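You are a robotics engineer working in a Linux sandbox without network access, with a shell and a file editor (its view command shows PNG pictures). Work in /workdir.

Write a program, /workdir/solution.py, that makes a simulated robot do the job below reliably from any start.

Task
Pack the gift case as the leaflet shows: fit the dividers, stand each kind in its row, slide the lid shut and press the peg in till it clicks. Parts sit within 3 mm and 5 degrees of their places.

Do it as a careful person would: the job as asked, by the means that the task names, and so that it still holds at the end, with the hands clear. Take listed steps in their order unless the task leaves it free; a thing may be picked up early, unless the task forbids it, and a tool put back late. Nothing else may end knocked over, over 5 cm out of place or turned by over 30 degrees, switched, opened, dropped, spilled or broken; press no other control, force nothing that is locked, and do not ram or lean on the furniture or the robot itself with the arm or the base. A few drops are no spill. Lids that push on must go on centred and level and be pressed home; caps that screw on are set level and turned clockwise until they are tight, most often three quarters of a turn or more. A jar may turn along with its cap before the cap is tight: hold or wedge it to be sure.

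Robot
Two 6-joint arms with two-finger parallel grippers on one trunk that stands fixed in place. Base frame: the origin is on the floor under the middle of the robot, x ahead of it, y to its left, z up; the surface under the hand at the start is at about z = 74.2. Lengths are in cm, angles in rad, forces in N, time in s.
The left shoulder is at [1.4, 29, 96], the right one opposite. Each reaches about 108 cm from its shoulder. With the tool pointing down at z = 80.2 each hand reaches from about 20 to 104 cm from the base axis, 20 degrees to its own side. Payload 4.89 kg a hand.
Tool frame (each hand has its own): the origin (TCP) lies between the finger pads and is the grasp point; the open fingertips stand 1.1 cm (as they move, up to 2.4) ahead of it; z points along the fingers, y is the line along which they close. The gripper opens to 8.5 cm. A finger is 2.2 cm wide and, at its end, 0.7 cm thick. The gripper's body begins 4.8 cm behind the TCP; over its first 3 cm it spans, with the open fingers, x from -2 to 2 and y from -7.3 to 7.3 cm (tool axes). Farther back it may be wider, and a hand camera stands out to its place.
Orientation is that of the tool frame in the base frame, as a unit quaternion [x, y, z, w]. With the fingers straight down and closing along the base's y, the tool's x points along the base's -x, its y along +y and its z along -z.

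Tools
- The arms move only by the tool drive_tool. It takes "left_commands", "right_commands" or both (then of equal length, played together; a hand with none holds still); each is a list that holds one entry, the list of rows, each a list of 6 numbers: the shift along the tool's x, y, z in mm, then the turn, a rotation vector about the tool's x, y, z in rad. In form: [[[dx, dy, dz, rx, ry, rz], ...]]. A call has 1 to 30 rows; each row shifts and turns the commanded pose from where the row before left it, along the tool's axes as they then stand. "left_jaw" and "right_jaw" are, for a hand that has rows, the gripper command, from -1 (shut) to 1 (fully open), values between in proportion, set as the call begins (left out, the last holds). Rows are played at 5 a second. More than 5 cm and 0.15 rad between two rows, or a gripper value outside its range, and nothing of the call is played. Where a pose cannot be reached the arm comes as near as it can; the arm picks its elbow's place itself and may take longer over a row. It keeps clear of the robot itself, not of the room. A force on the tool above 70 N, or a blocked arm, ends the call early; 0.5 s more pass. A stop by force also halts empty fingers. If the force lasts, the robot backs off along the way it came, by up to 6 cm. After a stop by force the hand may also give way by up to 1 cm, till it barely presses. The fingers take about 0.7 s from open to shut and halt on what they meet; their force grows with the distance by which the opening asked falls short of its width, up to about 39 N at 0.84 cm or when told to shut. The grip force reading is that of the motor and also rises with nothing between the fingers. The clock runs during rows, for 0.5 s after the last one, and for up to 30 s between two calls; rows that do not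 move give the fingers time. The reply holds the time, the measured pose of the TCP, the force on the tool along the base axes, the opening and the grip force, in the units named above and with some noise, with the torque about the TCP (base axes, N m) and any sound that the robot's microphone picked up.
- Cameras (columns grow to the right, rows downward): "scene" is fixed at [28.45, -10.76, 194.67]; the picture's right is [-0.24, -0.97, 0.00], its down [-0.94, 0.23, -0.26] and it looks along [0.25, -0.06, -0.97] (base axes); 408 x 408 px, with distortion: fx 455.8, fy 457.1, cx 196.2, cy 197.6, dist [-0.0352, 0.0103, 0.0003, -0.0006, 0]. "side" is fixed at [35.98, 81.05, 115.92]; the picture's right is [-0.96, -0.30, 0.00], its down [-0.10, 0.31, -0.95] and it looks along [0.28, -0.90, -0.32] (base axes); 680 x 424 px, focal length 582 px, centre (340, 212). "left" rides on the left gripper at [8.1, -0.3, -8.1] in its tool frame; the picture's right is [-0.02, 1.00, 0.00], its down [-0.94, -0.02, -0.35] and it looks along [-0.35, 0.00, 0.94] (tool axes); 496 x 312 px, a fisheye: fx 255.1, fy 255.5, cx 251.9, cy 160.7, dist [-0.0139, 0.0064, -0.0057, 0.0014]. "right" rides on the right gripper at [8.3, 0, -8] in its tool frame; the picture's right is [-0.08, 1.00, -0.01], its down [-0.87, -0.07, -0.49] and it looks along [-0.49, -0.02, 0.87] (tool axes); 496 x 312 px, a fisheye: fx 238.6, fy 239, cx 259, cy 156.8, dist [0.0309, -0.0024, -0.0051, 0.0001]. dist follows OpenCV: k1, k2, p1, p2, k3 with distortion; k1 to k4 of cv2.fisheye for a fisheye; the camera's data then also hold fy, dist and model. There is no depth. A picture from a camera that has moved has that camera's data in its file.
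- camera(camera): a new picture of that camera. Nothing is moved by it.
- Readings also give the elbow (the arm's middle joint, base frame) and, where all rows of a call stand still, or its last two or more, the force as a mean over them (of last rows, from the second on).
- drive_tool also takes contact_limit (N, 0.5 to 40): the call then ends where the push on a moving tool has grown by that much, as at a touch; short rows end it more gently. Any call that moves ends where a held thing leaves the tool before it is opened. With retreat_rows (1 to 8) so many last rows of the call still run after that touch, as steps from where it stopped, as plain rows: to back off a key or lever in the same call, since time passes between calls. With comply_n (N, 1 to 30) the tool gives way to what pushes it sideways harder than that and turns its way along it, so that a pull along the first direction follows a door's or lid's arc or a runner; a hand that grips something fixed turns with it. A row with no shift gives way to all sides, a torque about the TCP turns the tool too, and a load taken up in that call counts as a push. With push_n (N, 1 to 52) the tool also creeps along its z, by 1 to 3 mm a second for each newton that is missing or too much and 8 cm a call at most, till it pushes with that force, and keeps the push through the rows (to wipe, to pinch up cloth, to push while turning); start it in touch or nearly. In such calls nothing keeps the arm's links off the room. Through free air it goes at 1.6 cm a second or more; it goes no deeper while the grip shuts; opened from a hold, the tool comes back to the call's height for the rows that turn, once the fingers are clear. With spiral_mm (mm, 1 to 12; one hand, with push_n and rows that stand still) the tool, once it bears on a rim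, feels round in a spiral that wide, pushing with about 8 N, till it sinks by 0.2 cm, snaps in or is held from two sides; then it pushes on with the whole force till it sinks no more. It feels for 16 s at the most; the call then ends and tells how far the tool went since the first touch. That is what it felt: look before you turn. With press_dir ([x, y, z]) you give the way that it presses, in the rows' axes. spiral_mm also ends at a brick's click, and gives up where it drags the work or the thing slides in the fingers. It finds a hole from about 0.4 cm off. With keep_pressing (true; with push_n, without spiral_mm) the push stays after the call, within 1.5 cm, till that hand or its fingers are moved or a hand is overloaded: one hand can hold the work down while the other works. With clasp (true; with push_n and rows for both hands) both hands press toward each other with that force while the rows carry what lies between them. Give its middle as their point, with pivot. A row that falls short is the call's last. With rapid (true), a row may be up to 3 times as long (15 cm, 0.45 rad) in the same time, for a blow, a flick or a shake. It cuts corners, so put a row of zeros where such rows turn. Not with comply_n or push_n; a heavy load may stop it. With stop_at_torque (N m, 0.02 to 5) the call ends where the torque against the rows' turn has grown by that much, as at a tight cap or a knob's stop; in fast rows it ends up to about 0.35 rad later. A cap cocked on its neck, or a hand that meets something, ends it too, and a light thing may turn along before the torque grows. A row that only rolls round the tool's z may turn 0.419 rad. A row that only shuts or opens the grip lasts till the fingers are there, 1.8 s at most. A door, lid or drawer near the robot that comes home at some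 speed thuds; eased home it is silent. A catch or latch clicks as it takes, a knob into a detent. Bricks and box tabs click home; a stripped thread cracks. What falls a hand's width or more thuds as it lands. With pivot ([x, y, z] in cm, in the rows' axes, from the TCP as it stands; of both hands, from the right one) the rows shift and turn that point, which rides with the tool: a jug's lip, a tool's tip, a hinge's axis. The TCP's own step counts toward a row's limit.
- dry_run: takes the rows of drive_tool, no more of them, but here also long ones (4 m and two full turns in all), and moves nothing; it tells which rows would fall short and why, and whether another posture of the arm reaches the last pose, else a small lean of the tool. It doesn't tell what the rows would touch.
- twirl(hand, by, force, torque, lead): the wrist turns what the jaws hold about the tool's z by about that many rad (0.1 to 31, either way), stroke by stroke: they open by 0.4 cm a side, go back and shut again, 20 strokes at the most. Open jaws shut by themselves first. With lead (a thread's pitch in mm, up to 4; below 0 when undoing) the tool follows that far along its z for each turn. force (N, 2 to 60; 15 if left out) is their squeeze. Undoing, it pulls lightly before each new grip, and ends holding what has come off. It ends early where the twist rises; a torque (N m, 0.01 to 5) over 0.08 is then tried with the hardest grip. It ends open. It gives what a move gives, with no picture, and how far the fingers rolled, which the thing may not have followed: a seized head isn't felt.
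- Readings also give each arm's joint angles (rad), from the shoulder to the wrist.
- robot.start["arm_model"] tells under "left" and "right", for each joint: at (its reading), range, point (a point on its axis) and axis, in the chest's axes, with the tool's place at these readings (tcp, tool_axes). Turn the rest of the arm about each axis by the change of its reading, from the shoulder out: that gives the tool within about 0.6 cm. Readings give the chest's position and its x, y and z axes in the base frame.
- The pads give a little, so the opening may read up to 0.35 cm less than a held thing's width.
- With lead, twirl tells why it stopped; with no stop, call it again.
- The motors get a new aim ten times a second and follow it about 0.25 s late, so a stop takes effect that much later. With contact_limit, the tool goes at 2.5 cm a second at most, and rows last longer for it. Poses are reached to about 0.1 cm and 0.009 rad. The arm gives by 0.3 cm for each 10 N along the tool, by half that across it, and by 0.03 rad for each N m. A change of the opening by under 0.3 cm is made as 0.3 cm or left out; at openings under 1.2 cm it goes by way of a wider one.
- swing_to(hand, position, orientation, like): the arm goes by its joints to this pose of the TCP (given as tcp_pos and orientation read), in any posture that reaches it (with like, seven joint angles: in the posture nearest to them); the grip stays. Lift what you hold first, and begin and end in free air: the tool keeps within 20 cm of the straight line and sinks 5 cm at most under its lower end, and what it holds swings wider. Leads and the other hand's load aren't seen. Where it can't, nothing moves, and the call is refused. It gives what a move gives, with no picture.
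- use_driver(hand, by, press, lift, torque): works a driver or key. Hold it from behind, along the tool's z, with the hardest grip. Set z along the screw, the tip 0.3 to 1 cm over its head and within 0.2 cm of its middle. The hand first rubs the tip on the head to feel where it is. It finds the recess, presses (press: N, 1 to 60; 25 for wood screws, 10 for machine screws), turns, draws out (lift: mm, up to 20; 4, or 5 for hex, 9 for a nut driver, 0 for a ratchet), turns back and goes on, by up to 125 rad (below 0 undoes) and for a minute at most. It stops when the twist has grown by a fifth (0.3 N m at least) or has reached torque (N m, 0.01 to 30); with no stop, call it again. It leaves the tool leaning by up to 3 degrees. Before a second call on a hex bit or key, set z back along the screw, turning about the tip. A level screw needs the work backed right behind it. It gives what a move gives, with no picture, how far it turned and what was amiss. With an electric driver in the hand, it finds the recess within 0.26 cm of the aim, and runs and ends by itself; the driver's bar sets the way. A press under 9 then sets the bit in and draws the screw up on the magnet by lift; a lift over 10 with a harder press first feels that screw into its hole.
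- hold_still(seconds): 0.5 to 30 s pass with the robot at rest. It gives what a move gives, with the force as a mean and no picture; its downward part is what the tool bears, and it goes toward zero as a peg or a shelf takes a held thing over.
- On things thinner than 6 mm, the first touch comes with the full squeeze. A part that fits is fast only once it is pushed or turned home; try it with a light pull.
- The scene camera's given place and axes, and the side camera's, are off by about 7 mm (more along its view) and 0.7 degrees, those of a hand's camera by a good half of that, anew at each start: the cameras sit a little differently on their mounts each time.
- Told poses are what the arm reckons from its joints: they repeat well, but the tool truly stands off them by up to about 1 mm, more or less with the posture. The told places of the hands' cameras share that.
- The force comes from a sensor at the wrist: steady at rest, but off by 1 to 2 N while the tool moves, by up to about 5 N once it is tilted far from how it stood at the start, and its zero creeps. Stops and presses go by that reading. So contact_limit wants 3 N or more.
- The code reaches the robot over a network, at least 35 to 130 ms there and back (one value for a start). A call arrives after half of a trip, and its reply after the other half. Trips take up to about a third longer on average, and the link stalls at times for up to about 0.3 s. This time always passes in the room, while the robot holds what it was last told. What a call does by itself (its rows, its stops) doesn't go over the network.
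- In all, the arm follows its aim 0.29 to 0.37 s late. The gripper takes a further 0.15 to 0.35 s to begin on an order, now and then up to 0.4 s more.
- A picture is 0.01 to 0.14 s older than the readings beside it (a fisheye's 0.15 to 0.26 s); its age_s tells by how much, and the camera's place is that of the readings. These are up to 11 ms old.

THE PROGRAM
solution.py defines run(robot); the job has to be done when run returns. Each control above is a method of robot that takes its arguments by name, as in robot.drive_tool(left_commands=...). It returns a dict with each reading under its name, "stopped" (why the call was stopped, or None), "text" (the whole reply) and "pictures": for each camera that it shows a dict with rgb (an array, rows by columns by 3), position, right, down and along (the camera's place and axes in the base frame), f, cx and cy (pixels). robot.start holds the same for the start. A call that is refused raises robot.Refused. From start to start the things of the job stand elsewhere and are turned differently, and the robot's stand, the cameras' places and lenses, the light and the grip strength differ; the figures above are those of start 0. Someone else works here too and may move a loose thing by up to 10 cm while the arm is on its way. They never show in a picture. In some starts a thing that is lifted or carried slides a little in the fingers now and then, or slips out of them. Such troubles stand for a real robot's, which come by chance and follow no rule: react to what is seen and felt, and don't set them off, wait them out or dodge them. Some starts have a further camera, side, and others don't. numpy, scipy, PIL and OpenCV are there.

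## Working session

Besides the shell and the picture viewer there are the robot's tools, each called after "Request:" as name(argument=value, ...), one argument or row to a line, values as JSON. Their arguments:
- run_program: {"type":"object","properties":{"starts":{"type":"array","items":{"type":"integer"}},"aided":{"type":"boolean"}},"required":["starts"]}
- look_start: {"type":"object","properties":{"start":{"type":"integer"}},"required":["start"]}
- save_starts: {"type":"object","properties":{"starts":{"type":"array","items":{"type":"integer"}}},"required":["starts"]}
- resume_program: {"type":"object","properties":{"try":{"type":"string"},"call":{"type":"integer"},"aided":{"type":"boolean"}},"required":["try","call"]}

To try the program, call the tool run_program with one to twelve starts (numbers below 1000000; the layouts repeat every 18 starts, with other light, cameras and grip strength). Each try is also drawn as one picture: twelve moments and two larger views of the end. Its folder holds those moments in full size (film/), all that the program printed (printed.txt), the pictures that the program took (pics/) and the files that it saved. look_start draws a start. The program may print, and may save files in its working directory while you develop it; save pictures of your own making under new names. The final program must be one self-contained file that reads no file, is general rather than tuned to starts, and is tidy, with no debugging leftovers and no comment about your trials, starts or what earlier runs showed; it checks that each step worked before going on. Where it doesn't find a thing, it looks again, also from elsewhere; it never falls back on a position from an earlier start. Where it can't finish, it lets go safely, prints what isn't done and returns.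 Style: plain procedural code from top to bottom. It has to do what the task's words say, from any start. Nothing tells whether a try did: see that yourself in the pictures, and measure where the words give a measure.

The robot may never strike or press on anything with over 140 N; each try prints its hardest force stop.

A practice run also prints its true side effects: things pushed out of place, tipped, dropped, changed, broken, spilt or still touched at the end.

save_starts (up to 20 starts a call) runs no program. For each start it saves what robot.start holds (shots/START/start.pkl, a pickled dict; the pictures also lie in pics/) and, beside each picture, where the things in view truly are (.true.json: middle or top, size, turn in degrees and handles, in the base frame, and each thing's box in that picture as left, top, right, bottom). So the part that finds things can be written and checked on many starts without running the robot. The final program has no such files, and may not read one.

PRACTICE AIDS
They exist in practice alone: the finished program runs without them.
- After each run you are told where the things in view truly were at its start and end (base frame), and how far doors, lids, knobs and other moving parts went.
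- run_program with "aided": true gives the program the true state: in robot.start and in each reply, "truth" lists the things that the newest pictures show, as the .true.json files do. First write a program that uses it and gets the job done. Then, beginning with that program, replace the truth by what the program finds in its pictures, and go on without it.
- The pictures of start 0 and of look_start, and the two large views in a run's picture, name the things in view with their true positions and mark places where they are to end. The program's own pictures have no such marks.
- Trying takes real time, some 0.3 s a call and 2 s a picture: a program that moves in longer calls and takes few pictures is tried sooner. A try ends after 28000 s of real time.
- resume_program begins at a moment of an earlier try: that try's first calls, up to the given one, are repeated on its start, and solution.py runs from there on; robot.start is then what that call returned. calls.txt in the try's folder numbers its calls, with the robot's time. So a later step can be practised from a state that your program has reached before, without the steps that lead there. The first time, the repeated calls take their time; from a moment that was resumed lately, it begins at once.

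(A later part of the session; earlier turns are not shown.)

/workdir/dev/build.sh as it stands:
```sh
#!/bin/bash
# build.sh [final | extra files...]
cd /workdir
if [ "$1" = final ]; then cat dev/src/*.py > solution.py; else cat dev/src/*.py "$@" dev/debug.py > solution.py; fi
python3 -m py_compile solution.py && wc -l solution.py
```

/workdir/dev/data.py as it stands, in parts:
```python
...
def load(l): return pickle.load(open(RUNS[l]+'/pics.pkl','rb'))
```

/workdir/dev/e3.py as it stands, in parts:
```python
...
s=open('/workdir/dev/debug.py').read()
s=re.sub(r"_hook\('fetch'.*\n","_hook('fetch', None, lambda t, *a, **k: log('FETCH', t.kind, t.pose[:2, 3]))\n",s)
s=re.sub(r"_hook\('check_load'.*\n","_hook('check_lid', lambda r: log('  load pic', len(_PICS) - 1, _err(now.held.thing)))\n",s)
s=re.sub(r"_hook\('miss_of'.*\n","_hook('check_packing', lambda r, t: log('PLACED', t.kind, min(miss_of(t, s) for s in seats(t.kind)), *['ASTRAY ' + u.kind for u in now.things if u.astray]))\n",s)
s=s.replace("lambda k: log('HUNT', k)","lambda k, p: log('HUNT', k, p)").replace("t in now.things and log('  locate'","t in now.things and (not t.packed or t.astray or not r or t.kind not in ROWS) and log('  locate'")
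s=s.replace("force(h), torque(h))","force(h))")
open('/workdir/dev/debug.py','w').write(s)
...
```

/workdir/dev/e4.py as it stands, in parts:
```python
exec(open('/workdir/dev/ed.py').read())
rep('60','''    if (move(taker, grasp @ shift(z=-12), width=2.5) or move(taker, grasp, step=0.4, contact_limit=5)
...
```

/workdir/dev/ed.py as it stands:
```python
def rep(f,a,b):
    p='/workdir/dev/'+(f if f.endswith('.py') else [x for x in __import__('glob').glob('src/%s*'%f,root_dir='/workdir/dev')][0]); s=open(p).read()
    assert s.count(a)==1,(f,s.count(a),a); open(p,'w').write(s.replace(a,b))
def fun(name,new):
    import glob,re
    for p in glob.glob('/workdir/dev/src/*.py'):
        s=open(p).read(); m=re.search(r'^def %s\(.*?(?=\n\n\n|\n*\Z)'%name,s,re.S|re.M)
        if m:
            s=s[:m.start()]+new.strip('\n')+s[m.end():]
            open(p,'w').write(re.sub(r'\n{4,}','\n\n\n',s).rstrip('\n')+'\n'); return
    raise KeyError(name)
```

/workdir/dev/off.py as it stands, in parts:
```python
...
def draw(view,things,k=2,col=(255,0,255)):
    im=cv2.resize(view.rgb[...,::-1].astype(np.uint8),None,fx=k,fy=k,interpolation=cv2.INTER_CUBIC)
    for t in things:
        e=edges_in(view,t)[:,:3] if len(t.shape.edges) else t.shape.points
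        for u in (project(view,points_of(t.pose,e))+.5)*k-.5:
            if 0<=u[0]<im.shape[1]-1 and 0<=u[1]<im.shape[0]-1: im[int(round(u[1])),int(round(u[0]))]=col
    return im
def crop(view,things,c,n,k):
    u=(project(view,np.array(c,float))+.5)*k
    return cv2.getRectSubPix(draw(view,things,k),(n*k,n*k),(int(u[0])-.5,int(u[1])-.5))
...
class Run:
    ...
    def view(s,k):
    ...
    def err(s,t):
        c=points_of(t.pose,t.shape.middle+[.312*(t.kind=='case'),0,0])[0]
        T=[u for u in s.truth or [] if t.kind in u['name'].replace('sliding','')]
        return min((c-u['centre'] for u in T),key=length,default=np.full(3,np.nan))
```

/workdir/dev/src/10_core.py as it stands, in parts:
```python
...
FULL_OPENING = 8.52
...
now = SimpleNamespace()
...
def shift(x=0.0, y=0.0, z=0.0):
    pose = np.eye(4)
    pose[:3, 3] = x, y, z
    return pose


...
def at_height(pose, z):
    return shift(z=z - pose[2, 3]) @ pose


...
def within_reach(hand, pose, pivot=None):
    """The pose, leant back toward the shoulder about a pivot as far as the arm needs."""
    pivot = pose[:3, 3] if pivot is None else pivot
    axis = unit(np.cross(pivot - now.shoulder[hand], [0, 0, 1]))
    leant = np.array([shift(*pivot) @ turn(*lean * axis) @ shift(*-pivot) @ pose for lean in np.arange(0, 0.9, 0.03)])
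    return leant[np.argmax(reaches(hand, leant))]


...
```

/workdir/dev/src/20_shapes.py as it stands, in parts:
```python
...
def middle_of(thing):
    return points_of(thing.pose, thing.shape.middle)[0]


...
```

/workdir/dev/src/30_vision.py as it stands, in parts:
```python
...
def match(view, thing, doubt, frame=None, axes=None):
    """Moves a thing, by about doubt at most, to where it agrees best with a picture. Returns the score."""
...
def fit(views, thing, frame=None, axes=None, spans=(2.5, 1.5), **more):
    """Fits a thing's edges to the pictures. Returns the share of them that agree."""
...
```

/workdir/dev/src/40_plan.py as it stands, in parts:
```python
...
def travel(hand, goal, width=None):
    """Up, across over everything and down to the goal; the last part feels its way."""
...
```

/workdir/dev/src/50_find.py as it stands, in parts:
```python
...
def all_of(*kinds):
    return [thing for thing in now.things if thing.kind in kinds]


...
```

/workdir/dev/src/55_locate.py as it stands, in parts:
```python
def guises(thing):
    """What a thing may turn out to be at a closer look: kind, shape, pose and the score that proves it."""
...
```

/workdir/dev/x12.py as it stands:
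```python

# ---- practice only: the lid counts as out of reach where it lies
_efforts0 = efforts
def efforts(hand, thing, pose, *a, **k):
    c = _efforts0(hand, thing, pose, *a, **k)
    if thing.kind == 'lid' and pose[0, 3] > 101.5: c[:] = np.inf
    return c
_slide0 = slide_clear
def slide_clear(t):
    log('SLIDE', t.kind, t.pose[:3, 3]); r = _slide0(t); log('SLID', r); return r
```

View /workdir/runs/041_start405/film.png

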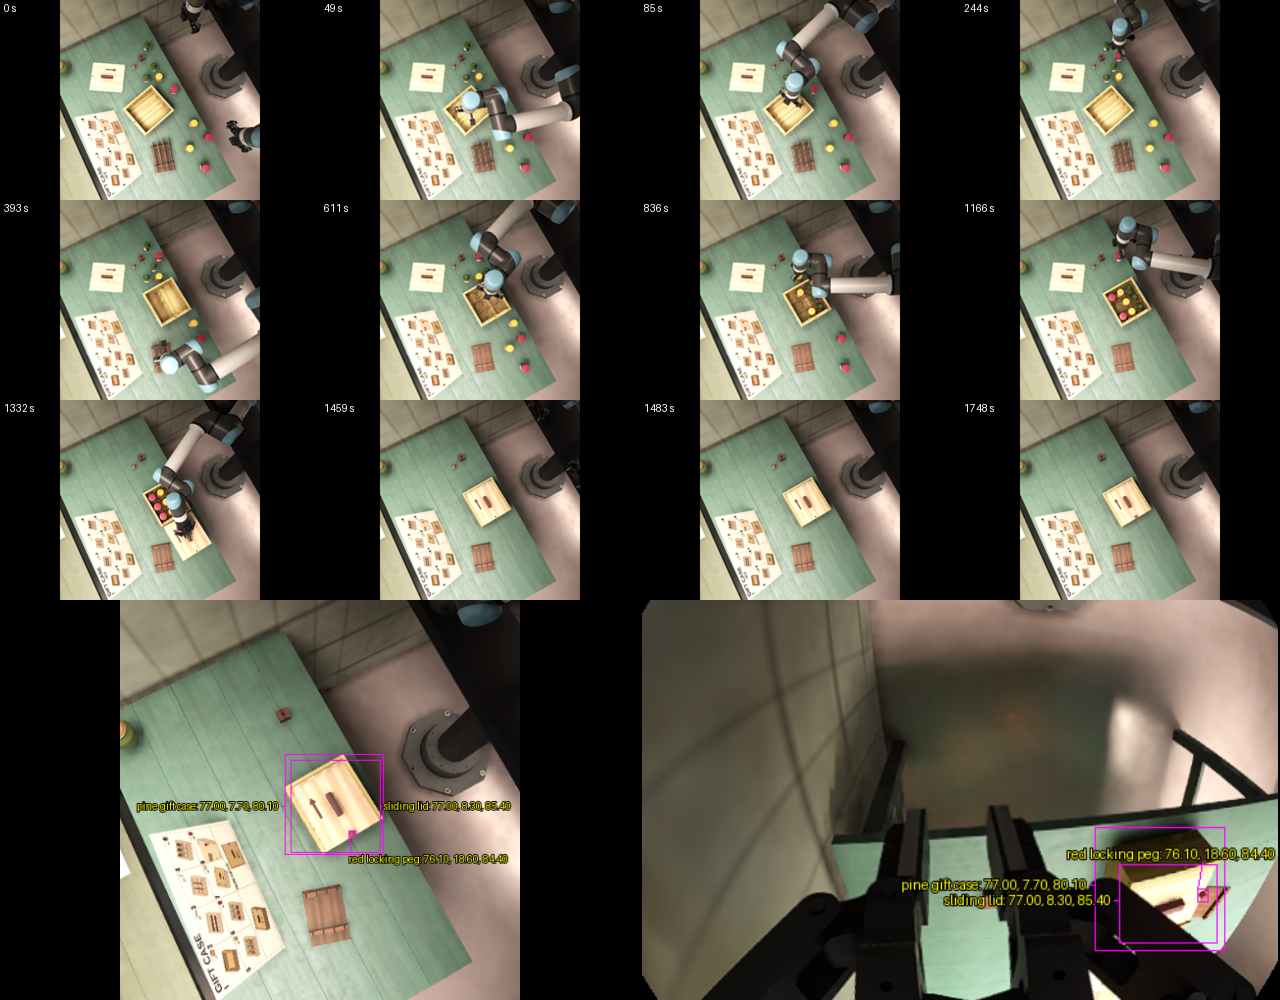

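```bash
cd /workdir; cat dev/off.py; ls runs/041_start405/pics | head -60 | tr '\n' ' '; sed -n 12,34p dev/src/60_steps.py; sed -n 330,349p dev/src/40_plan.py; grep -n "^def locate(" -A40 dev/src/55_locate.py
```

```text
# offline harness: exec the sources, serve stored pictures
import os; os.environ["OMP_NUM_THREADS"]=os.environ["OPENBLAS_NUM_THREADS"]="1"
import sys,glob,time; sys.path.insert(0,'/workdir/dev')
for f in sorted(glob.glob('/workdir/dev/src/*.py')): exec(compile(open(f).read(),f,'exec'))
from data import load; from mont import mont
np.set_printoptions(precision=2,suppress=True,linewidth=170)
class Fake:
    def hold_still(s,seconds): return s.P['last']
    def camera(s,camera): return {'pictures':{camera:s.P}}
def setup(d):
    r=Fake(); r.start=d['start']; begin(r)
def V(P):
    now.robot.P=P; now.reply=P['last']; return take(P['cam'])
def draw(view,things,k=2,col=(255,0,255)):
    im=cv2.resize(view.rgb[...,::-1].astype(np.uint8),None,fx=k,fy=k,interpolation=cv2.INTER_CUBIC)
    for t in things:
        e=edges_in(view,t)[:,:3] if len(t.shape.edges) else t.shape.points
        for u in (project(view,points_of(t.pose,e))+.5)*k-.5:
            if 0<=u[0]<im.shape[1]-1 and 0<=u[1]<im.shape[0]-1: im[int(round(u[1])),int(round(u[0]))]=col
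    return im
def crop(view,things,c,n,k):
    u=(project(view,np.array(c,float))+.5)*k
    return cv2.getRectSubPix(draw(view,things,k),(n*k,n*k),(int(u[0])-.5,int(u[1])-.5))
def tru(d,kind): return [t for t in d['truth'] if kind in t['name'].replace('sliding','')]
SC=[1.0485,1.0095,1.0005,1.0427,0.9416,0.9399,0.9926,1.0127,0.926,0.9738,0.9429,0.9843,0.9998,1.0611,0.9939,1.0178,1.07,0.9639]
import pickle
from PIL import Image
class Run:
        s.path=path if path.startswith('/') else '/workdir/runs/'+path
        s.d=pickle.load(open(s.path+'/pics.pkl','rb')); s.files=sorted((f for f in glob.glob(s.path+'/pics/*.png') if int(os.path.basename(f).split('_')[0])>0),key=lambda f:int(os.path.basename(f).split('_')[0])); s.pics=s.d['pics']
        assert len(s.files)==len(s.pics),(len(s.files),len(s.pics))
    def view(s,k):
        P=dict(s.pics[k]); P['rgb']=np.array(Image.open(s.files[k]).convert('RGB')); setup(s.d); st=P['state']
        for key in ('scale','table','table_edges','table_colour'): setattr(now,key,st[key])
        if 'balance' in st: now.balance=dict(st['balance'])
        else:
            k0=[p['cam'] for p in s.pics].index(P['cam']); V(dict(s.pics[k0],rgb=np.array(Image.open(s.files[k0]).convert('RGB'))))
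        now.camera_fix=dict(st['camera_fix']); now.bias=st.get('bias',now.bias); now.wall=st.get('wall',now.wall)
        for kind,pose,packed,form in st['things']:
            now.things.append(new_thing(kind,pose,form)); now.things[-1].packed=packed
        for t,(a,f) in zip(now.things,st.get('flags',[])): t.astray=a; t.shape=FALLEN[t.kind] if f else t.shape
        now.case=(all_of('case') or [None])[0]; v=V(P); s.truth=P['truth']; now.aim={h:tool(h) for h in HANDS}
        if st['held']:
            h,kind,pose=st['held'][:3]; t=now.things[st['held'][3]] if len(st['held'])>3 else loose(kind)[0]
            t.pose=tool(h)@pose; now.held=SimpleNamespace(hand=h,thing=t,pose=pose,taken=pose)
        return v
    def err(s,t):
        c=points_of(t.pose,t.shape.middle+[.312*(t.kind=='case'),0,0])[0]
        T=[u for u in s.truth or [] if t.kind in u['name'].replace('sliding','')]
        return min((c-u['centre'] for u in T),key=length,default=np.full(3,np.nan))
676_right.json 676_right.png 680_scene.json 680_scene.png 684_right.json 684_right.png 688_right.json 688_right.png 692_right.json 692_right.png 696_right.json 696_right.png 700_right.json 700_right.png 704_right.json 704_right.png 708_scene.json 708_scene.png 712_right.json 712_right.png 716_right.json 716_right.png 725_scene.json 725_scene.png 727_right.json 727_right.png 767_right.json 767_right.png 771_right.json 771_right.png 776_right.json 776_right.png 780_scene.json 780_scene.png 784_right.json 784_right.png 789_right.json 789_right.png 793_scene.json 793_scene.png 799_scene.json 799_scene.png 805_scene.json 805_scene.png 811_scene.json 811_scene.png 817_scene.json 817_scene.png 821_left.json 821_left.png 825_left.json 825_left.png 829_left.json 829_left.png 833_left.json 833_left.png 837_left.json 837_left.png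 843_right.json 843_right.png def plan_for(thing, goal, hands=HANDS):
    plan = best_plan(thing, goal, hands=hands)
    if plan is None:
        raise NoGrip("no hand can take the %s to its place" % thing.kind)
    return plan


def look_closely(hand, thing):
    """Measures a thing and the small things next to it from where the hand stands."""
    view, expected = take(hand), new_thing(thing.kind, thing.pose)
    for other in others(thing):
        middle = middle_of(other)
        if other.kind in ROWS and length(middle - middle_of(thing)) < 14 and visible(view, middle[None], others(other)):
            locate(view, other, 0.3 if other.packed else 1.2)
    if not locate(view, thing) or thing.kind != expected.kind:
        now.ruled_out.append(expected)
        if thing.astray:
            thing.kind = expected.kind
            lose(thing)
        raise Trouble("the %s is not where it was" % expected.kind)


def short_of(grasp, distance):
def look_at(hand, point, distance, yaw=None, lean=0.0, aside=0.0, back=2.0, slant=0.0):
    """A picture of a point from an empty hand that stands a distance off it, or None if it can't stand there.

    The yaw counts from the direction in which the arm reaches out; left out, it stays about as it is.
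    The hand leans toward the shoulder, and slants toward the side that its camera is on.
    """
    out = point - now.shoulder[hand]
    bearing = np.arctan2(out[1], out[0])
    if yaw is None:
        yaw = np.clip(wrap(heading(now.aim[hand] @ FINGERS_DOWN) - bearing), -2.2, 2.2)
    pose = shift(*point) @ turn(z=bearing) @ turn(y=-lean) @ turn(z=yaw) @ turn(y=-slant) @ FINGERS_DOWN
    pose = within_reach(hand, pose @ shift(back, aside, -distance), point)
    if not reaches(hand, pose) or np.isinf(hand_crowding(hand, pose[None], FULL_OPENING, now.things, least=1.0)):
        return None
    park(OTHER[hand])
    travel(hand, pose, FULL_OPENING)
    return take(hand)


def free_hands(point):
32:def locate(view, thing, doubt=1.2):
33-    """Measures a thing in a hand's picture. Returns whether it is about where it was thought to be."""
34-    trials = [(0, thing.kind, thing.shape, thing.pose)]
35-    for thing.kind, thing.shape, thing.pose, needed in guises(thing):
36-        freedom = (thing.pose, (1, 5)) if thing.kind in DIVIDER_END and tilt_of(thing.pose) < 0.2 else ()
37-        score = match(view, thing, doubt, *freedom) + fit([view], thing, *freedom)
38-        if score > needed:
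39-            trials.append((score, thing.kind, thing.shape, thing.pose))
40-    thing.score, thing.kind, thing.shape, thing.pose = max(trials, key=lambda trial: trial[0])
41-    return thing.score > 0
42-
43-
44-def locate_case(view, doubt):
45-    """Measures the case in a hand's picture. Returns whether it was found there."""
46-    stand_in = new_thing("case", now.case.pose)
47-    match(view, stand_in, doubt)
48-    now.case.score = fit([view], stand_in)
49-    if now.case.score > 0.5:
50-        note_moved(now.case, stand_in.pose)
51-    return now.case.score > 0.5
52-
53-
54-def look_into_case():
55-    """Measures the case from above; if it has gone, the scene camera finds it first. Returns the hand's picture."""
56-    for attempt in range(3):
57-        top = points_of(now.case.pose, [0, 0, RIM])[0]
58-        view = next((view for hand in free_hands(top) if (view := look_at(hand, top, 15 + 2 * attempt, (None, 0, 0.8)[attempt]))), None)
59-        if view and (locate_case(view, 0.3) or locate_case(view, 2.4)):
60-            return view
61-        park(*HANDS)
62-        things, now.things = now.things, []
63-        places = now.case.pose[:3, 3] + grid(np.arange(-15, 15), np.arange(-15, 15), [0])
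64-        attitudes = [turn(z=heading(now.case.pose) + yaw) for yaw in np.linspace(-0.7, 0.7, 11)]
65-        found = search(take("scene"), "case", places, attitudes, 1.5, 6)
66-        now.things = things
67-        if found:
68-            note_moved(now.case, found[0].pose)
69-    raise Trouble("the case can't be measured")
70-
71-
72-def look_into_rack(rack):
```

```bash
cd /workdir && sed -n 1,31p dev/src/55_locate.py; sed -n 66,85p dev/src/60_steps.py; cat > dev/t54.py <<'EOF'
exec(open('/workdir/dev/off.py').read())
class Run2(Run):
    def __init__(s,path):
        s.path='/workdir/runs/'+path
        s.d=pickle.load(open(s.path+'/pics.pkl','rb')); s.pics=s.d['pics']
        s.files=sorted(glob.glob(s.path+'/pics/*.png'),key=lambda f:int(os.path.basename(f).split('_')[0]))[-len(s.pics):]
R=Run2('041_start405'); ims=[]; cr=[]
for k in (14,17,39):
    v=R.view(k); t=all_of('peg')[0]
    ims.append(draw(v,[t],1)); c0=middle_of(t)
    out=[]
    for t.kind,t.shape,t.pose,needed in guises(t):
        a=match(v,t,1.2); b=fit([v],t); out.append('%.2f+%.2f/%.2f %s'%(a,b,needed,R.err(t)))
    print(k,out); cr.append(crop(v,[t],c0,62,8))
cv2.imwrite('/workdir/v/a.png',np.vstack([np.hstack(ims),np.hstack(cr)]))
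EOF
python3 dev/t54.py
```

```text
def guises(thing):
    """What a thing may turn out to be at a closer look: kind, shape, pose and the score that proves it."""
    kind, form, pose = thing.kind, thing.shape, thing.pose
    if form is FALLEN.get(kind):
        return [(kind, form, pose, 0.9)]
    if kind in DIVIDER_END:
        return [(kind, form, pose, 0.65 if thing.packed else 1.2)]
    if thing.packed:
        return [(kind, form, pose, 1.0)]
    if kind in ROWS:
        return [(kind, SHAPES[kind], pose, 1.7 if kind == "bottle" else 1.9) for kind in ROWS]
    about = shift(*middle_of(thing))
    return [(kind, form, about @ turn(z=yaw) @ inverse(about) @ pose, 1.7) for yaw in (0, np.pi)]


def find_ends(view, divider):
    """Follows a divider's top edge to both ends: they tell its kind and its middle. Returns how clear the edge is."""
    along = np.arange(-280, 281) * 0.05
    points = points_of(divider.pose, grid(along, [-0.4, 0, 0.4], [DIVIDER_TOP]))
    colours = sample(cv2.GaussianBlur(view.rgb, (0, 0), 0.7), project(view, points)).reshape(-1, 3, 3)
    ridge = length(np.diff(colours - 0.7 * colours.mean(-1, keepdims=True), axis=1)).mean(1)
    evidence = np.minimum(ridge / np.median(ridge[abs(abs(along) - 8) < 1] + 1e-6), 0.75) - 0.375
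    evidence *= visible(view, points[1::3], others(divider))
    total, divider.kind, middle = max((evidence[abs(along - middle) < end].sum(), kind, middle)
                                      for kind, end in DIVIDER_END.items() for middle in along[abs(along) < 3])
    divider.shape, divider.pose = SHAPES[divider.kind], divider.pose @ spot(middle)
    return total / (0.375 * (abs(along) < DIVIDER_END[divider.kind]).sum())


def fetch(thing, goal):
    """Picks a thing up in such a way that the hand can take it to the goal."""
    plan = plan_for(thing, goal)
    hand, grasp = plan.hand, thing.pose @ plan.hold
    park(OTHER[hand])
    travel(hand, within_reach(hand, at_height(grasp, max(now.table + 16, grasp[2, 3] + 6))), FULL_OPENING)
    look_closely(hand, thing)
    plan = plan_for(thing, goal, [hand])
    expected = thing.pose
    travel(hand, short_of(thing.pose @ plan.hold, APPROACH), plan.wide)
    look_closely(hand, thing)
    if length(rotation_of(inverse(expected) @ thing.pose)) > 0.3:
        raise Trouble("the %s has turned" % thing.kind)
    close_on(thing, plan)
    note_held(hand, thing, plan.hold, plan.spin, thing.pose)
    if move(hand, *way_out(thing, thing.pose)[1:] @ plan.hold, step=1.2):
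        settle()
    check_grip()


14 ['1.14+0.44/1.70 [-0.22 -0.06 -0.05]', '0.64+0.32/1.70 [-0.5   0.39 -0.05]']
17 ['0.99+0.00/1.70 [-0.45 -0.22 -0.05]', '0.65+0.27/1.70 [ 0.07 -0.42 -0.05]']
39 ['0.31+0.69/0.90 [-0.15  0.11 -0.05]']
```

View /workdir/v/a.png

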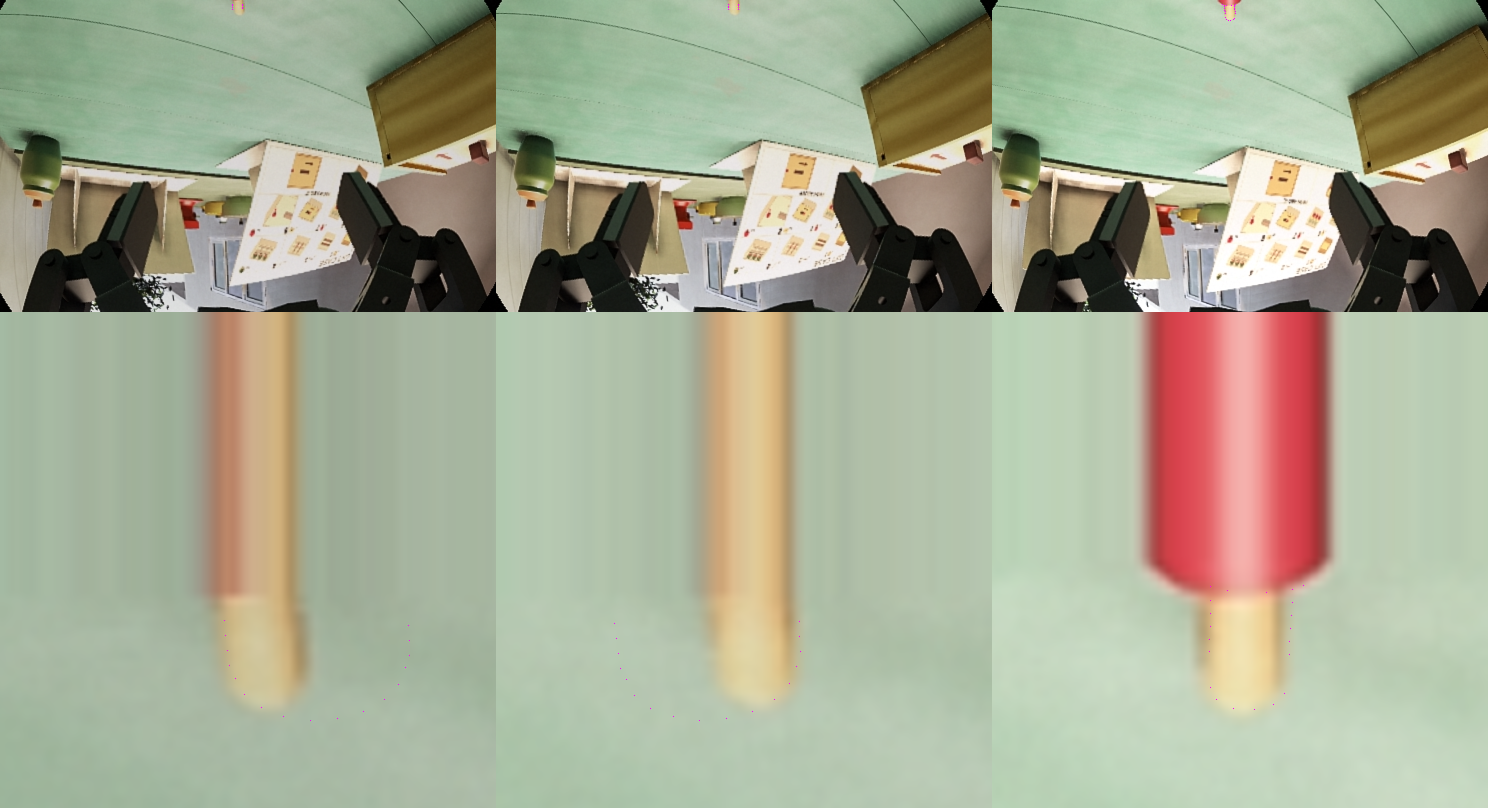

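```bash
cd /workdir; sed -n 34,58p dev/src/60_steps.py; sed -n 296,329p dev/src/40_plan.py; grep -n "^def within_reach" -A18 dev/src/*.py | cut -d- -f3-; grep -n "^def at_height" -A5 dev/src/*.py | cut -d- -f3-; sed -n 9,110p dev/src/40_plan.py
```

```text
def short_of(grasp, distance):
    """The tool pose from which a grasp is approached: above it, as far as the thing between the jaws allows."""
    across = grasp[:3, 1]
    return shift(*distance * unit([0, 0, 1] - across[2] * across)) @ grasp


def close_on(thing, plan):
    """Goes down over a thing from just above it and shuts the fingers on it."""
    hand, grasp = plan.hand, thing.pose @ plan.hold
    if (move(hand, short_of(grasp, length((now.aim[hand] - grasp)[:3, 3])), contact_limit=6)
            or move(hand, grasp, step=0.35, contact_limit=5)):
        if length((tool(hand) - grasp)[:3, 3]) > 0.3:
            lose(thing)
            raise Trouble("the fingers ran into something at the %s" % thing.kind)
    tips = apply(plan.hold, grid([0], [-plan.width / 2, plan.width / 2], [tip_ahead(plan.width)]))
    if thing.kind in DIVIDER_END and plan.width > 1 and abs(tips[:, 1]).min() < 0.35:
        # To get hold of the thin edges, the fingertips feel for what the divider lies on.
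        if move(hand, grasp @ shift(z=0.9), step=0.06, contact_limit=4):
            move(hand, now.aim[hand] @ shift(z=tip_ahead(opening(hand)) - tip_ahead(plan.width) - 0.03))
    if abs(set_opening(hand, 0) - plan.width) > (0.18 if thing.kind in DIVIDER_END else 0.4):
        set_opening(hand, plan.wide)
        lose(thing)
        raise Trouble("the fingers missed the %s" % thing.kind)


def travel(hand, goal, width=None):
    """Up, across over everything and down to the goal; the last part feels its way."""
    held = now.held if now.held and now.held.hand == hand else None
    load = points_of(held.pose, held.thing.shape.points) if held else np.zeros((0, 3))
    things = others(held.thing if held else None)
    wide = max(opening(hand), width or 0)
    carried = np.vstack([gripper_shape(round(min(opening(hand), wide if width is None else width), 1)).points, load])
    tops = [heights_of(thing, thing.pose).max() for thing in things if thing.astray]
    safe = max([now.table + RIM * now.scale, *tops]) + (3.5 if held else 2.2)

    def raised(pose, more=0.0, nearer=0.0, off_wall=0.0):
        inward = nearer * unit((now.shoulder[hand] - pose[:3, 3])[:2]) - off_wall * now.wall[:2]
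        return within_reach(hand, shift(*inward, max(0, safe + more - apply(pose, carried)[:, 2].min())) @ pose)

    start, routes = now.aim[hand], []
    for detour in [(0, 0, 0), (2, 0, 0), (2, 6, 0), (4, 14, 0), (9, 22, 0), (2, 0, 12), (4, 6, 25)]:
        route = [raised(start), raised(start, *detour), raised(goal, *detour), raised(goal)]
        poses = np.array([pose for a, b in zip(route, route[1:]) for pose in between(hand, a, b, 4.5)])
        cost = np.minimum(hand_crowding(hand, poses, min(wide, FULL_OPENING), things, load), 20)
        routes.append((cost.sum() + 100 * (~reaches(hand, poses, 0.15)).sum() + 0.1 * sum(detour), route))
    route = min(routes, key=lambda route: route[0])[1]
    stopped = move(hand, route[0]) or move(hand, *route[1:], width=width) or move(hand, goal, step=1.0, contact_limit=7)
    if stopped or length((tool(hand) - goal)[:3, 3]) > 2:
        check_grip()
        raise Trouble("the %s hand was held up on its way" % hand)


def park(*hands):
    for hand in hands:
        place = shift(*PARKING[hand], now.table + 40) @ FINGERS_DOWN
        if length((now.aim[hand] - place)[:3, 3]) > 3:
            travel(hand, place)


dev/src/10_core.py:130:def within_reach(hand, pose, pivot=None):
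    """The pose, leant back toward the shoulder about a pivot as far as the arm needs."""
    pivot = pose[:3, 3] if pivot is None else pivot
    axis = unit(np.cross(pivot - now.shoulder[hand], [0, 0, 1]))
    leant = np.array([shift(*pivot) @ turn(*lean * axis) @ shift(*-pivot) @ pose for lean in np.arange(0, 0.9, 0.03)])
    return leant[np.argmax(reaches(hand, leant))]


def tool(hand):
    pose = shift(*now.reply[hand + "_tcp_pos"] - now.bias[hand])
    pose[:3, :3] = Rotation.from_quat(now.reply[hand + "_orientation"]).as_matrix()
    return pose


def opening(hand):
    return now.reply[hand + "_width"]


def force(hand):
dev/src/10_core.py:87:def at_height(pose, z):
    return shift(z=z - pose[2, 3]) @ pose


def swing(start, end):
    """The shortest rotation vector that takes one unit vector to another."""
def crowding(points, margins, things, least=0.1):
    """A cost for each set of points that grows as they near the things, the table or the wall, and is infinite on touch."""
    points = points.astype(np.float32)
    gaps = [(points[..., 2] - margins).min(1) - now.table + 0.1, now.wall[2] - (points[..., :2] @ now.wall[:2] + margins).max(1)]
    for thing in things:
        corners = points_of(thing.pose, thing.shape.points)
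        low, high = corners.min(0) - 2.5, corners.max(0) + 2.5
        which, index = np.nonzero(points[..., 2] < high[2] + margins)
        near, spare = points[which, index], margins[index]
        close = ((near[:, :2] > low[:2] - spare[:, None]) & (near[:, :2] < high[:2] + spare[:, None])).all(1)
        if close.any():
            for solid, gap in zip(thing.shape.solids, distances(thing, near[close])):
                gaps.append(np.full(len(points), 9.0))
                np.minimum.at(gaps[-1], which[close], gap - spare[close] - solid.margin)
    return np.where(np.min(gaps, 0) > least, (2.5 * ramp(np.array(gaps), 1.2, 0) ** 3).sum(0), np.inf)


def hand_crowding(hand, poses, width, things, load=(), **limit):
    """The crowding of gripper, wrist and forearm, and of any points that ride with the tool."""
    form, arm = gripper_shape(round(float(width), 1)), posture(hand, poses)
    carried = np.vstack([form.points, np.reshape(load, (-1, 3))])
    joints = np.stack([arm.wrist, arm.knuckle, arm.forearm_end, (2 * arm.forearm_end + arm.elbow) / 3], 1)
    return crowding(np.concatenate([points_of(poses, carried / now.scale), joints], 1),
                    np.r_[form.margins, np.zeros(len(load)), np.full(4, 7.0)], things, **limit)


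def pinches(face, width, depth, pitches, offsets=(0,), awkward=0.0):
    """Grips that reach a depth past a face (z out of it, y across the jaws): tool pose, width and awkwardness."""
    grips = []
    for pitch, offset in grid(sorted({*pitches, *np.negative(pitches)}), offsets):
        pad = face @ shift(z=1.1 * (np.cos(pitch) + 0.7 * np.sin(abs(pitch))) - depth * now.scale) @ turn(y=pitch)
        grips.append((pad @ FINGERS_DOWN @ shift(offset, 0, 1.1 - tip_ahead(width * now.scale)), width * now.scale,
                      awkward + abs(pitch) + pitch ** 2 + 1.5 * offset ** 2))
    return grips


def corner_grip(height, width, pitch, yaw):
    """Only a corner of the pads can reach a peg that lies on the table, if the hand is to stand it up."""
    beyond, width = 0.9 * now.scale - 0.2, width * now.scale
    corner = shift(-beyond, 0, height * now.scale - beyond / np.tan(2 * pitch)) @ turn(y=pitch)
    return corner @ shift(1.1 * np.sign(np.cos(pitch))) @ turn(z=yaw) @ FINGERS_DOWN @ shift(z=-tip_ahead(width)), width, 0.0


def usual_grips(kind):
    grips = []
    if kind in ROWS:
        radius, top = TURNED[kind][-1][2:]
        for depth, awkward in {"bottle": [(1.5, 0)], "jar": [(1.25, 0)], "tin": [(1.9, 0), (1.5, 0.2), (1.2, 0.6)]}[kind]:
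            grips += pinches(spot(z=top), 2 * radius, depth, (0, 0.14), (-0.65, -0.35, 0, 0.35, 0.65), awkward)
            grips += pinches(spot(z=top), 2 * radius, depth, (0.3, 0.55, 0.8), awkward=awkward)
    elif kind in DIVIDER_END:
        grips += pinches(spot(-1.0, 0, DIVIDER_TOP), 0.3, 2.4, (0, 0.2, 0.4))
    elif kind == "lid":
        for yaw in (0, np.pi):
            grips += pinches(spot(z=HANDLE_TOP) @ turn(z=yaw), 2.0, 1.8, (0, 0.25, 0.5, 0.75))
            if 2 * HANDLE_X * now.scale < FULL_OPENING - 0.4:
                grips += pinches(spot(z=HANDLE_TOP) @ turn(z=yaw + np.pi / 2), 2 * HANDLE_X, 1.7, (0.3, 0.55, 0.8), awkward=2.0)
    elif kind == "case":
        for yaw in (0, np.pi):
            grips += pinches(spot((CLOSED_END - INNER_X) / 2, 0, RIM) @ turn(z=yaw + np.pi / 2), 1.17, 3.2, (0, 0.3, 0.6))
            for y in (-1, 1):
                grips += pinches(spot(0, y * (INNER_Y + OUTER_Y) / 2, RIM) @ turn(z=yaw), 1.17, 3.2, (0, 0.3, 0.6))
    elif kind == "rack":
        for x, y, yaw in grid([-COMB_X, COMB_X], [-3.45, 0, 3.45], [-np.pi / 2, np.pi / 2]):
            grips += pinches(spot(x, y, COMB_TOP) @ turn(z=yaw), 1.6, 0.95, (0, 0.25, 0.5))
    else:
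        grips += [corner_grip(2.85, 1.8, pitch, yaw) for pitch, yaw in [(0.55, np.pi), (0.7, np.pi), (0.87, 0), (1.02, 0)]]
        # These grips only serve to move the peg to a better place.
        for yaw in (0, np.pi):
            side = turn(y=np.pi / 2) @ turn(z=yaw)
            grips += pinches(spot(0.9, 0, 2.7) @ side, 1.8, 1.6, (0, 0.4))
            grips += pinches(spot(0.9, 0, 0.55) @ side, 0.8, 1.6, (0,), awkward=2.0)
            grips += pinches(spot(0.9, 0, 1.817) @ side @ turn(z=np.pi / 2), 3.633, 1.6, (0,), awkward=1.0)
    return grips


def rescue_grips(kind):
    """Further grips for things that have fallen."""
    grips = []
    for yaw in (0, np.pi):
        if kind in ROWS:
            radius, _, _, shoulder = TURNED[kind][0]
            grips += pinches(turn(y=np.pi) @ turn(z=yaw), 2 * radius, 2.0, (0, 0.4, 0.8), awkward=1.0)
            for z in (1.6, 3.6, shoulder - 1.0):
                grips += pinches(spot(radius, 0, z) @ turn(y=np.pi / 2) @ turn(z=yaw), 2 * radius, 3.5, (0, 0.4, 0.7), awkward=0.5)
        elif kind in DIVIDER_END:
            side = np.cos(yaw)
            grips += pinches(spot(side * DIVIDER_END[kind], 0, DIVIDER_TOP / 2) @ turn(y=side * np.pi / 2), 0.3, 3.0, (0, 0.4, 0.8), awkward=2.0)
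            for x in (-7.5, -5.3, 1.0, 5.3, 7.5):
                grips += pinches(spot(x, 0, DIVIDER_TOP * (side > 0)) @ turn(y=yaw), 0.3, 2.4, (0, 0.45), awkward=0.25 * abs(x))
                face = spot(x, -0.15 * side, DIVIDER_TOP / 2) @ turn(x=side * np.pi / 2)
                grips += pinches(face, DIVIDER_TOP, 1.2, (0, 0.5), awkward=2.0 + 0.2 * abs(abs(x) - 5.3))
                # With these, the fingertips just reach the lower edge of a divider that lies flat or aslant.
                for slant in np.linspace(-0.48, 0.48, 9):
                    sine, cosine = abs(np.sin(slant)), np.cos(slant)
                    grips += pinches(face @ spot(z=-0.15) @ turn(x=slant), DIVIDER_TOP * cosine + 0.3 * sine,
                                     (DIVIDER_TOP / 2 - 0.7) * sine + 0.1, (0,), awkward=3.0 + 0.2 * abs(abs(x) - 5.3) + 3 * sine)
        elif kind == "peg":
            grips.append(corner_grip(0.35, 0.8, 0.75 * np.pi, yaw))
    return grips
```

```bash
cd /workdir && grep -n "APPROACH *=\|APPROACH," dev/src/10_core.py dev/src/20_shapes.py dev/src/40_plan.py | head -3; python3 - <<'EOF'
exec(open('/workdir/dev/ed.py').read())
rep('60',"""    travel(hand, within_reach(hand, at_height(grasp, max(now.table + 16, grasp[2, 3] + 6))), FULL_OPENING)
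""","""    # From too high up, a hand that leans onto its camera's side would have the thing out of the picture.
    height = np.clip(now.table + 16 - grasp[2, 3], 6, 6 / max(-grasp[2, 0], 0.1))
    travel(hand, within_reach(hand, shift(z=height) @ grasp), FULL_OPENING)
""")
EOF
dev/build.sh dev/x_state.py dev/x12.py
```

```text
dev/src/40_plan.py:5:APPROACH = 3.3
2248 solution.py
```

Request:
resume_program(
  try="039_start405",
  call=612,
  aided=true,
)

```text
start 405: the program ran to its end; ended at 1517 s after 150 calls; force stops 0; side effects: none; picture: runs/042_start405/film.png
truly, at the start (base frame, cm): pine gift case middle [89.4, 7.5, 80.1], turned 15.0 degrees; long divider middle [88.8, 38.1, 77.6], turned 75.0 degrees; short divider middle [95.3, 36.4, 77.6], turned 75.0 degrees; long divider middle [92.1, 37.2, 77.6], turned 75.0 degrees; short divider middle [98.5, 35.5, 77.6], turned 75.0 degrees; small oil bottle middle [71.2, -33.5, 78.7], turned 22.0 degrees; small oil bottle middle [81.2, -13.0, 78.7], turned -121.0 degrees; small oil bottle middle [73.7, -18.0, 78.7], turned -101.0 degrees; small honey jar middle [73.7, -9.5, 78.5], turned -52.0 degrees; small honey jar middle [76.6, 39.4, 78.5], turned -1.0 degrees; small honey jar middle [67.2, 27.1, 78.5], turned -173.0 degrees; round paprika tin middle [63.1, 38.8, 78.5], turned -115.0 degrees; round paprika tin middle [68.7, 2.0, 78.5], turned -121.0 degrees; round paprika tin middle [73.6, 54.0, 78.5], turned 153.0 degrees; sliding lid middle [104.8, -26.1, 76.0], turned -30.0 degrees; red locking peg middle [85.2, -25.0, 75.5], turned -66.0 degrees
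truly, at the end (base frame, cm): pine gift case middle [77.0, 7.8, 80.1], turned 94.0 degrees; short divider middle [77.4, 4.0, 77.8], turned 4.0 degrees; small oil bottle middle [71.1, 0.1, 79.5], turned 62.0 degrees; small oil bottle middle [70.6, 7.1, 79.5], turned -121.0 degrees; small oil bottle middle [70.2, 14.0, 79.5], turned -147.0 degrees; small honey jar middle [77.1, 7.5, 79.3], turned -53.0 degrees; small honey jar middle [76.6, 14.5, 79.3], turned -2.0 degrees; small honey jar middle [77.6, 0.5, 79.3], turned 111.0 degrees; round paprika tin middle [83.9, 1.1, 79.3], turned -101.0 degrees; round paprika tin middle [83.4, 7.9, 79.3], turned -99.0 degrees; round paprika tin middle [82.8, 14.9, 79.3], turned -157.0 degrees; sliding lid middle [77.0, 8.4, 85.4], turned 94.0 degrees; red locking peg middle [76.2, 18.7, 84.4], turned 85.0 degrees
```

```bash
cd /workdir && grep -v "feed " runs/042_start405/log.txt | cut -c1-160 | grep -E "locate|SLID|TROUBLE|SOUND|FED|END"; dev/build.sh final; cp solution.py dev/final_043.py; python3 -m pyflakes solution.py 2>&1 | head; grep -n -i -E "start [0-9]|run [0-9]|trial|earlier|debug|open\(|pickle|truth" solution.py | head -20; python3 -c "
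print([(s,s%18) for s in range(1026,1063)])"
```

```text
1208.7 SLIDE lid [104.78 -26.    74.57]
1233.8 SLID None
1311.7   locate lid right pic 9 True 2.41 err [ 0.01  0.04 -0.05] yaw -0.1 tilt 0.0/0
1320.1   locate lid right pic 10 True 2.36 err [ 0.08 -0.02 -0.05] yaw -0.1 tilt 0.0/0
1372.7   FED True
1385.1   locate lid right pic 13 True 1.59 err [ 0.01 -0.01  0.07] yaw 0.3 tilt 0.0/0
1395.9   locate peg right pic 14 True 3.45 err [ 0.05  0.14 -0.05] tilt 92.0/92
1404.6   locate peg right pic 15 True 3.36 err [ 0.09  0.14 -0.05] tilt 92.0/92
1441.9   locate peg left pic 16 True 3.04 err [ 0.08  0.1  -0.05] tilt 92.0/92
1449.6   locate peg left pic 17 True 3.19 err [ 0.06  0.08 -0.05] tilt 92.0/92
1487.0   locate peg left pic 19 True 1.19 err [ 0.01 -0.09  0.04] tilt 0.0/0
1505.3    SOUND heard snap
1517.3 END cpu 22.69 MB 249
2150 solution.py
python3.13: No module named pyflakes
1304:    trials = [(0, thing.kind, thing.shape, thing.pose)]
1309:            trials.append((score, thing.kind, thing.shape, thing.pose))
1310:    thing.score, thing.kind, thing.shape, thing.pose = max(trials, key=lambda trial: trial[0])
1474:    trials = [appraised(views, new_thing(kind, pose @ flip, form), range(6))
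1476:    trials += [appraised(views, new_thing(kind, pose, form), ON_TABLE, 0.08)
1477:               for trial in sorted(trials, key=lambda trial: -trial.score)[:4] for pose in squared_up(trial)]
1481:        trials.append(best_of(appraised(views, new_thing(kind, ridge.pose @ flip, form), STANDING) for flip in flips))
1482:        trials[-1].score = ridge.score - 0.25
1484:    trials += [appraised(views, new_thing(kind, now.case.pose @ seat, form), axes, bonus) for seat in seats(kind)]
1485:    return best_of(trials)
1510:            if all(length((point - earlier)[:2]) > 3 for earlier in points[:index])]
1664:    frame, trials = tool(held.hand), []
1669:        trials.append((fit(views, thing, frame, axes), thing.pose))
1670:    thing.score, thing.pose = max(trials, key=lambda trial: trial[0])
[(1026, 0), (1027, 1), (1028, 2), (1029, 3), (1030, 4), (1031, 5), (1032, 6), (1033, 7), (1034, 8), (1035, 9), (1036, 10), (1037, 11), (1038, 12), (1039, 13), (1040, 14), (1041, 15), (1042, 16), (1043, 17), (1044, 0), (1045, 1), (1046, 2), (1047, 3), (1048, 4), (1049, 5), (1050, 6), (1051, 7), (1052, 8), (1053, 9), (1054, 10), (1055, 11), (1056, 12), (1057, 13), (1058, 14), (1059, 15), (1060, 16), (1061, 17), (1062, 0)]
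```

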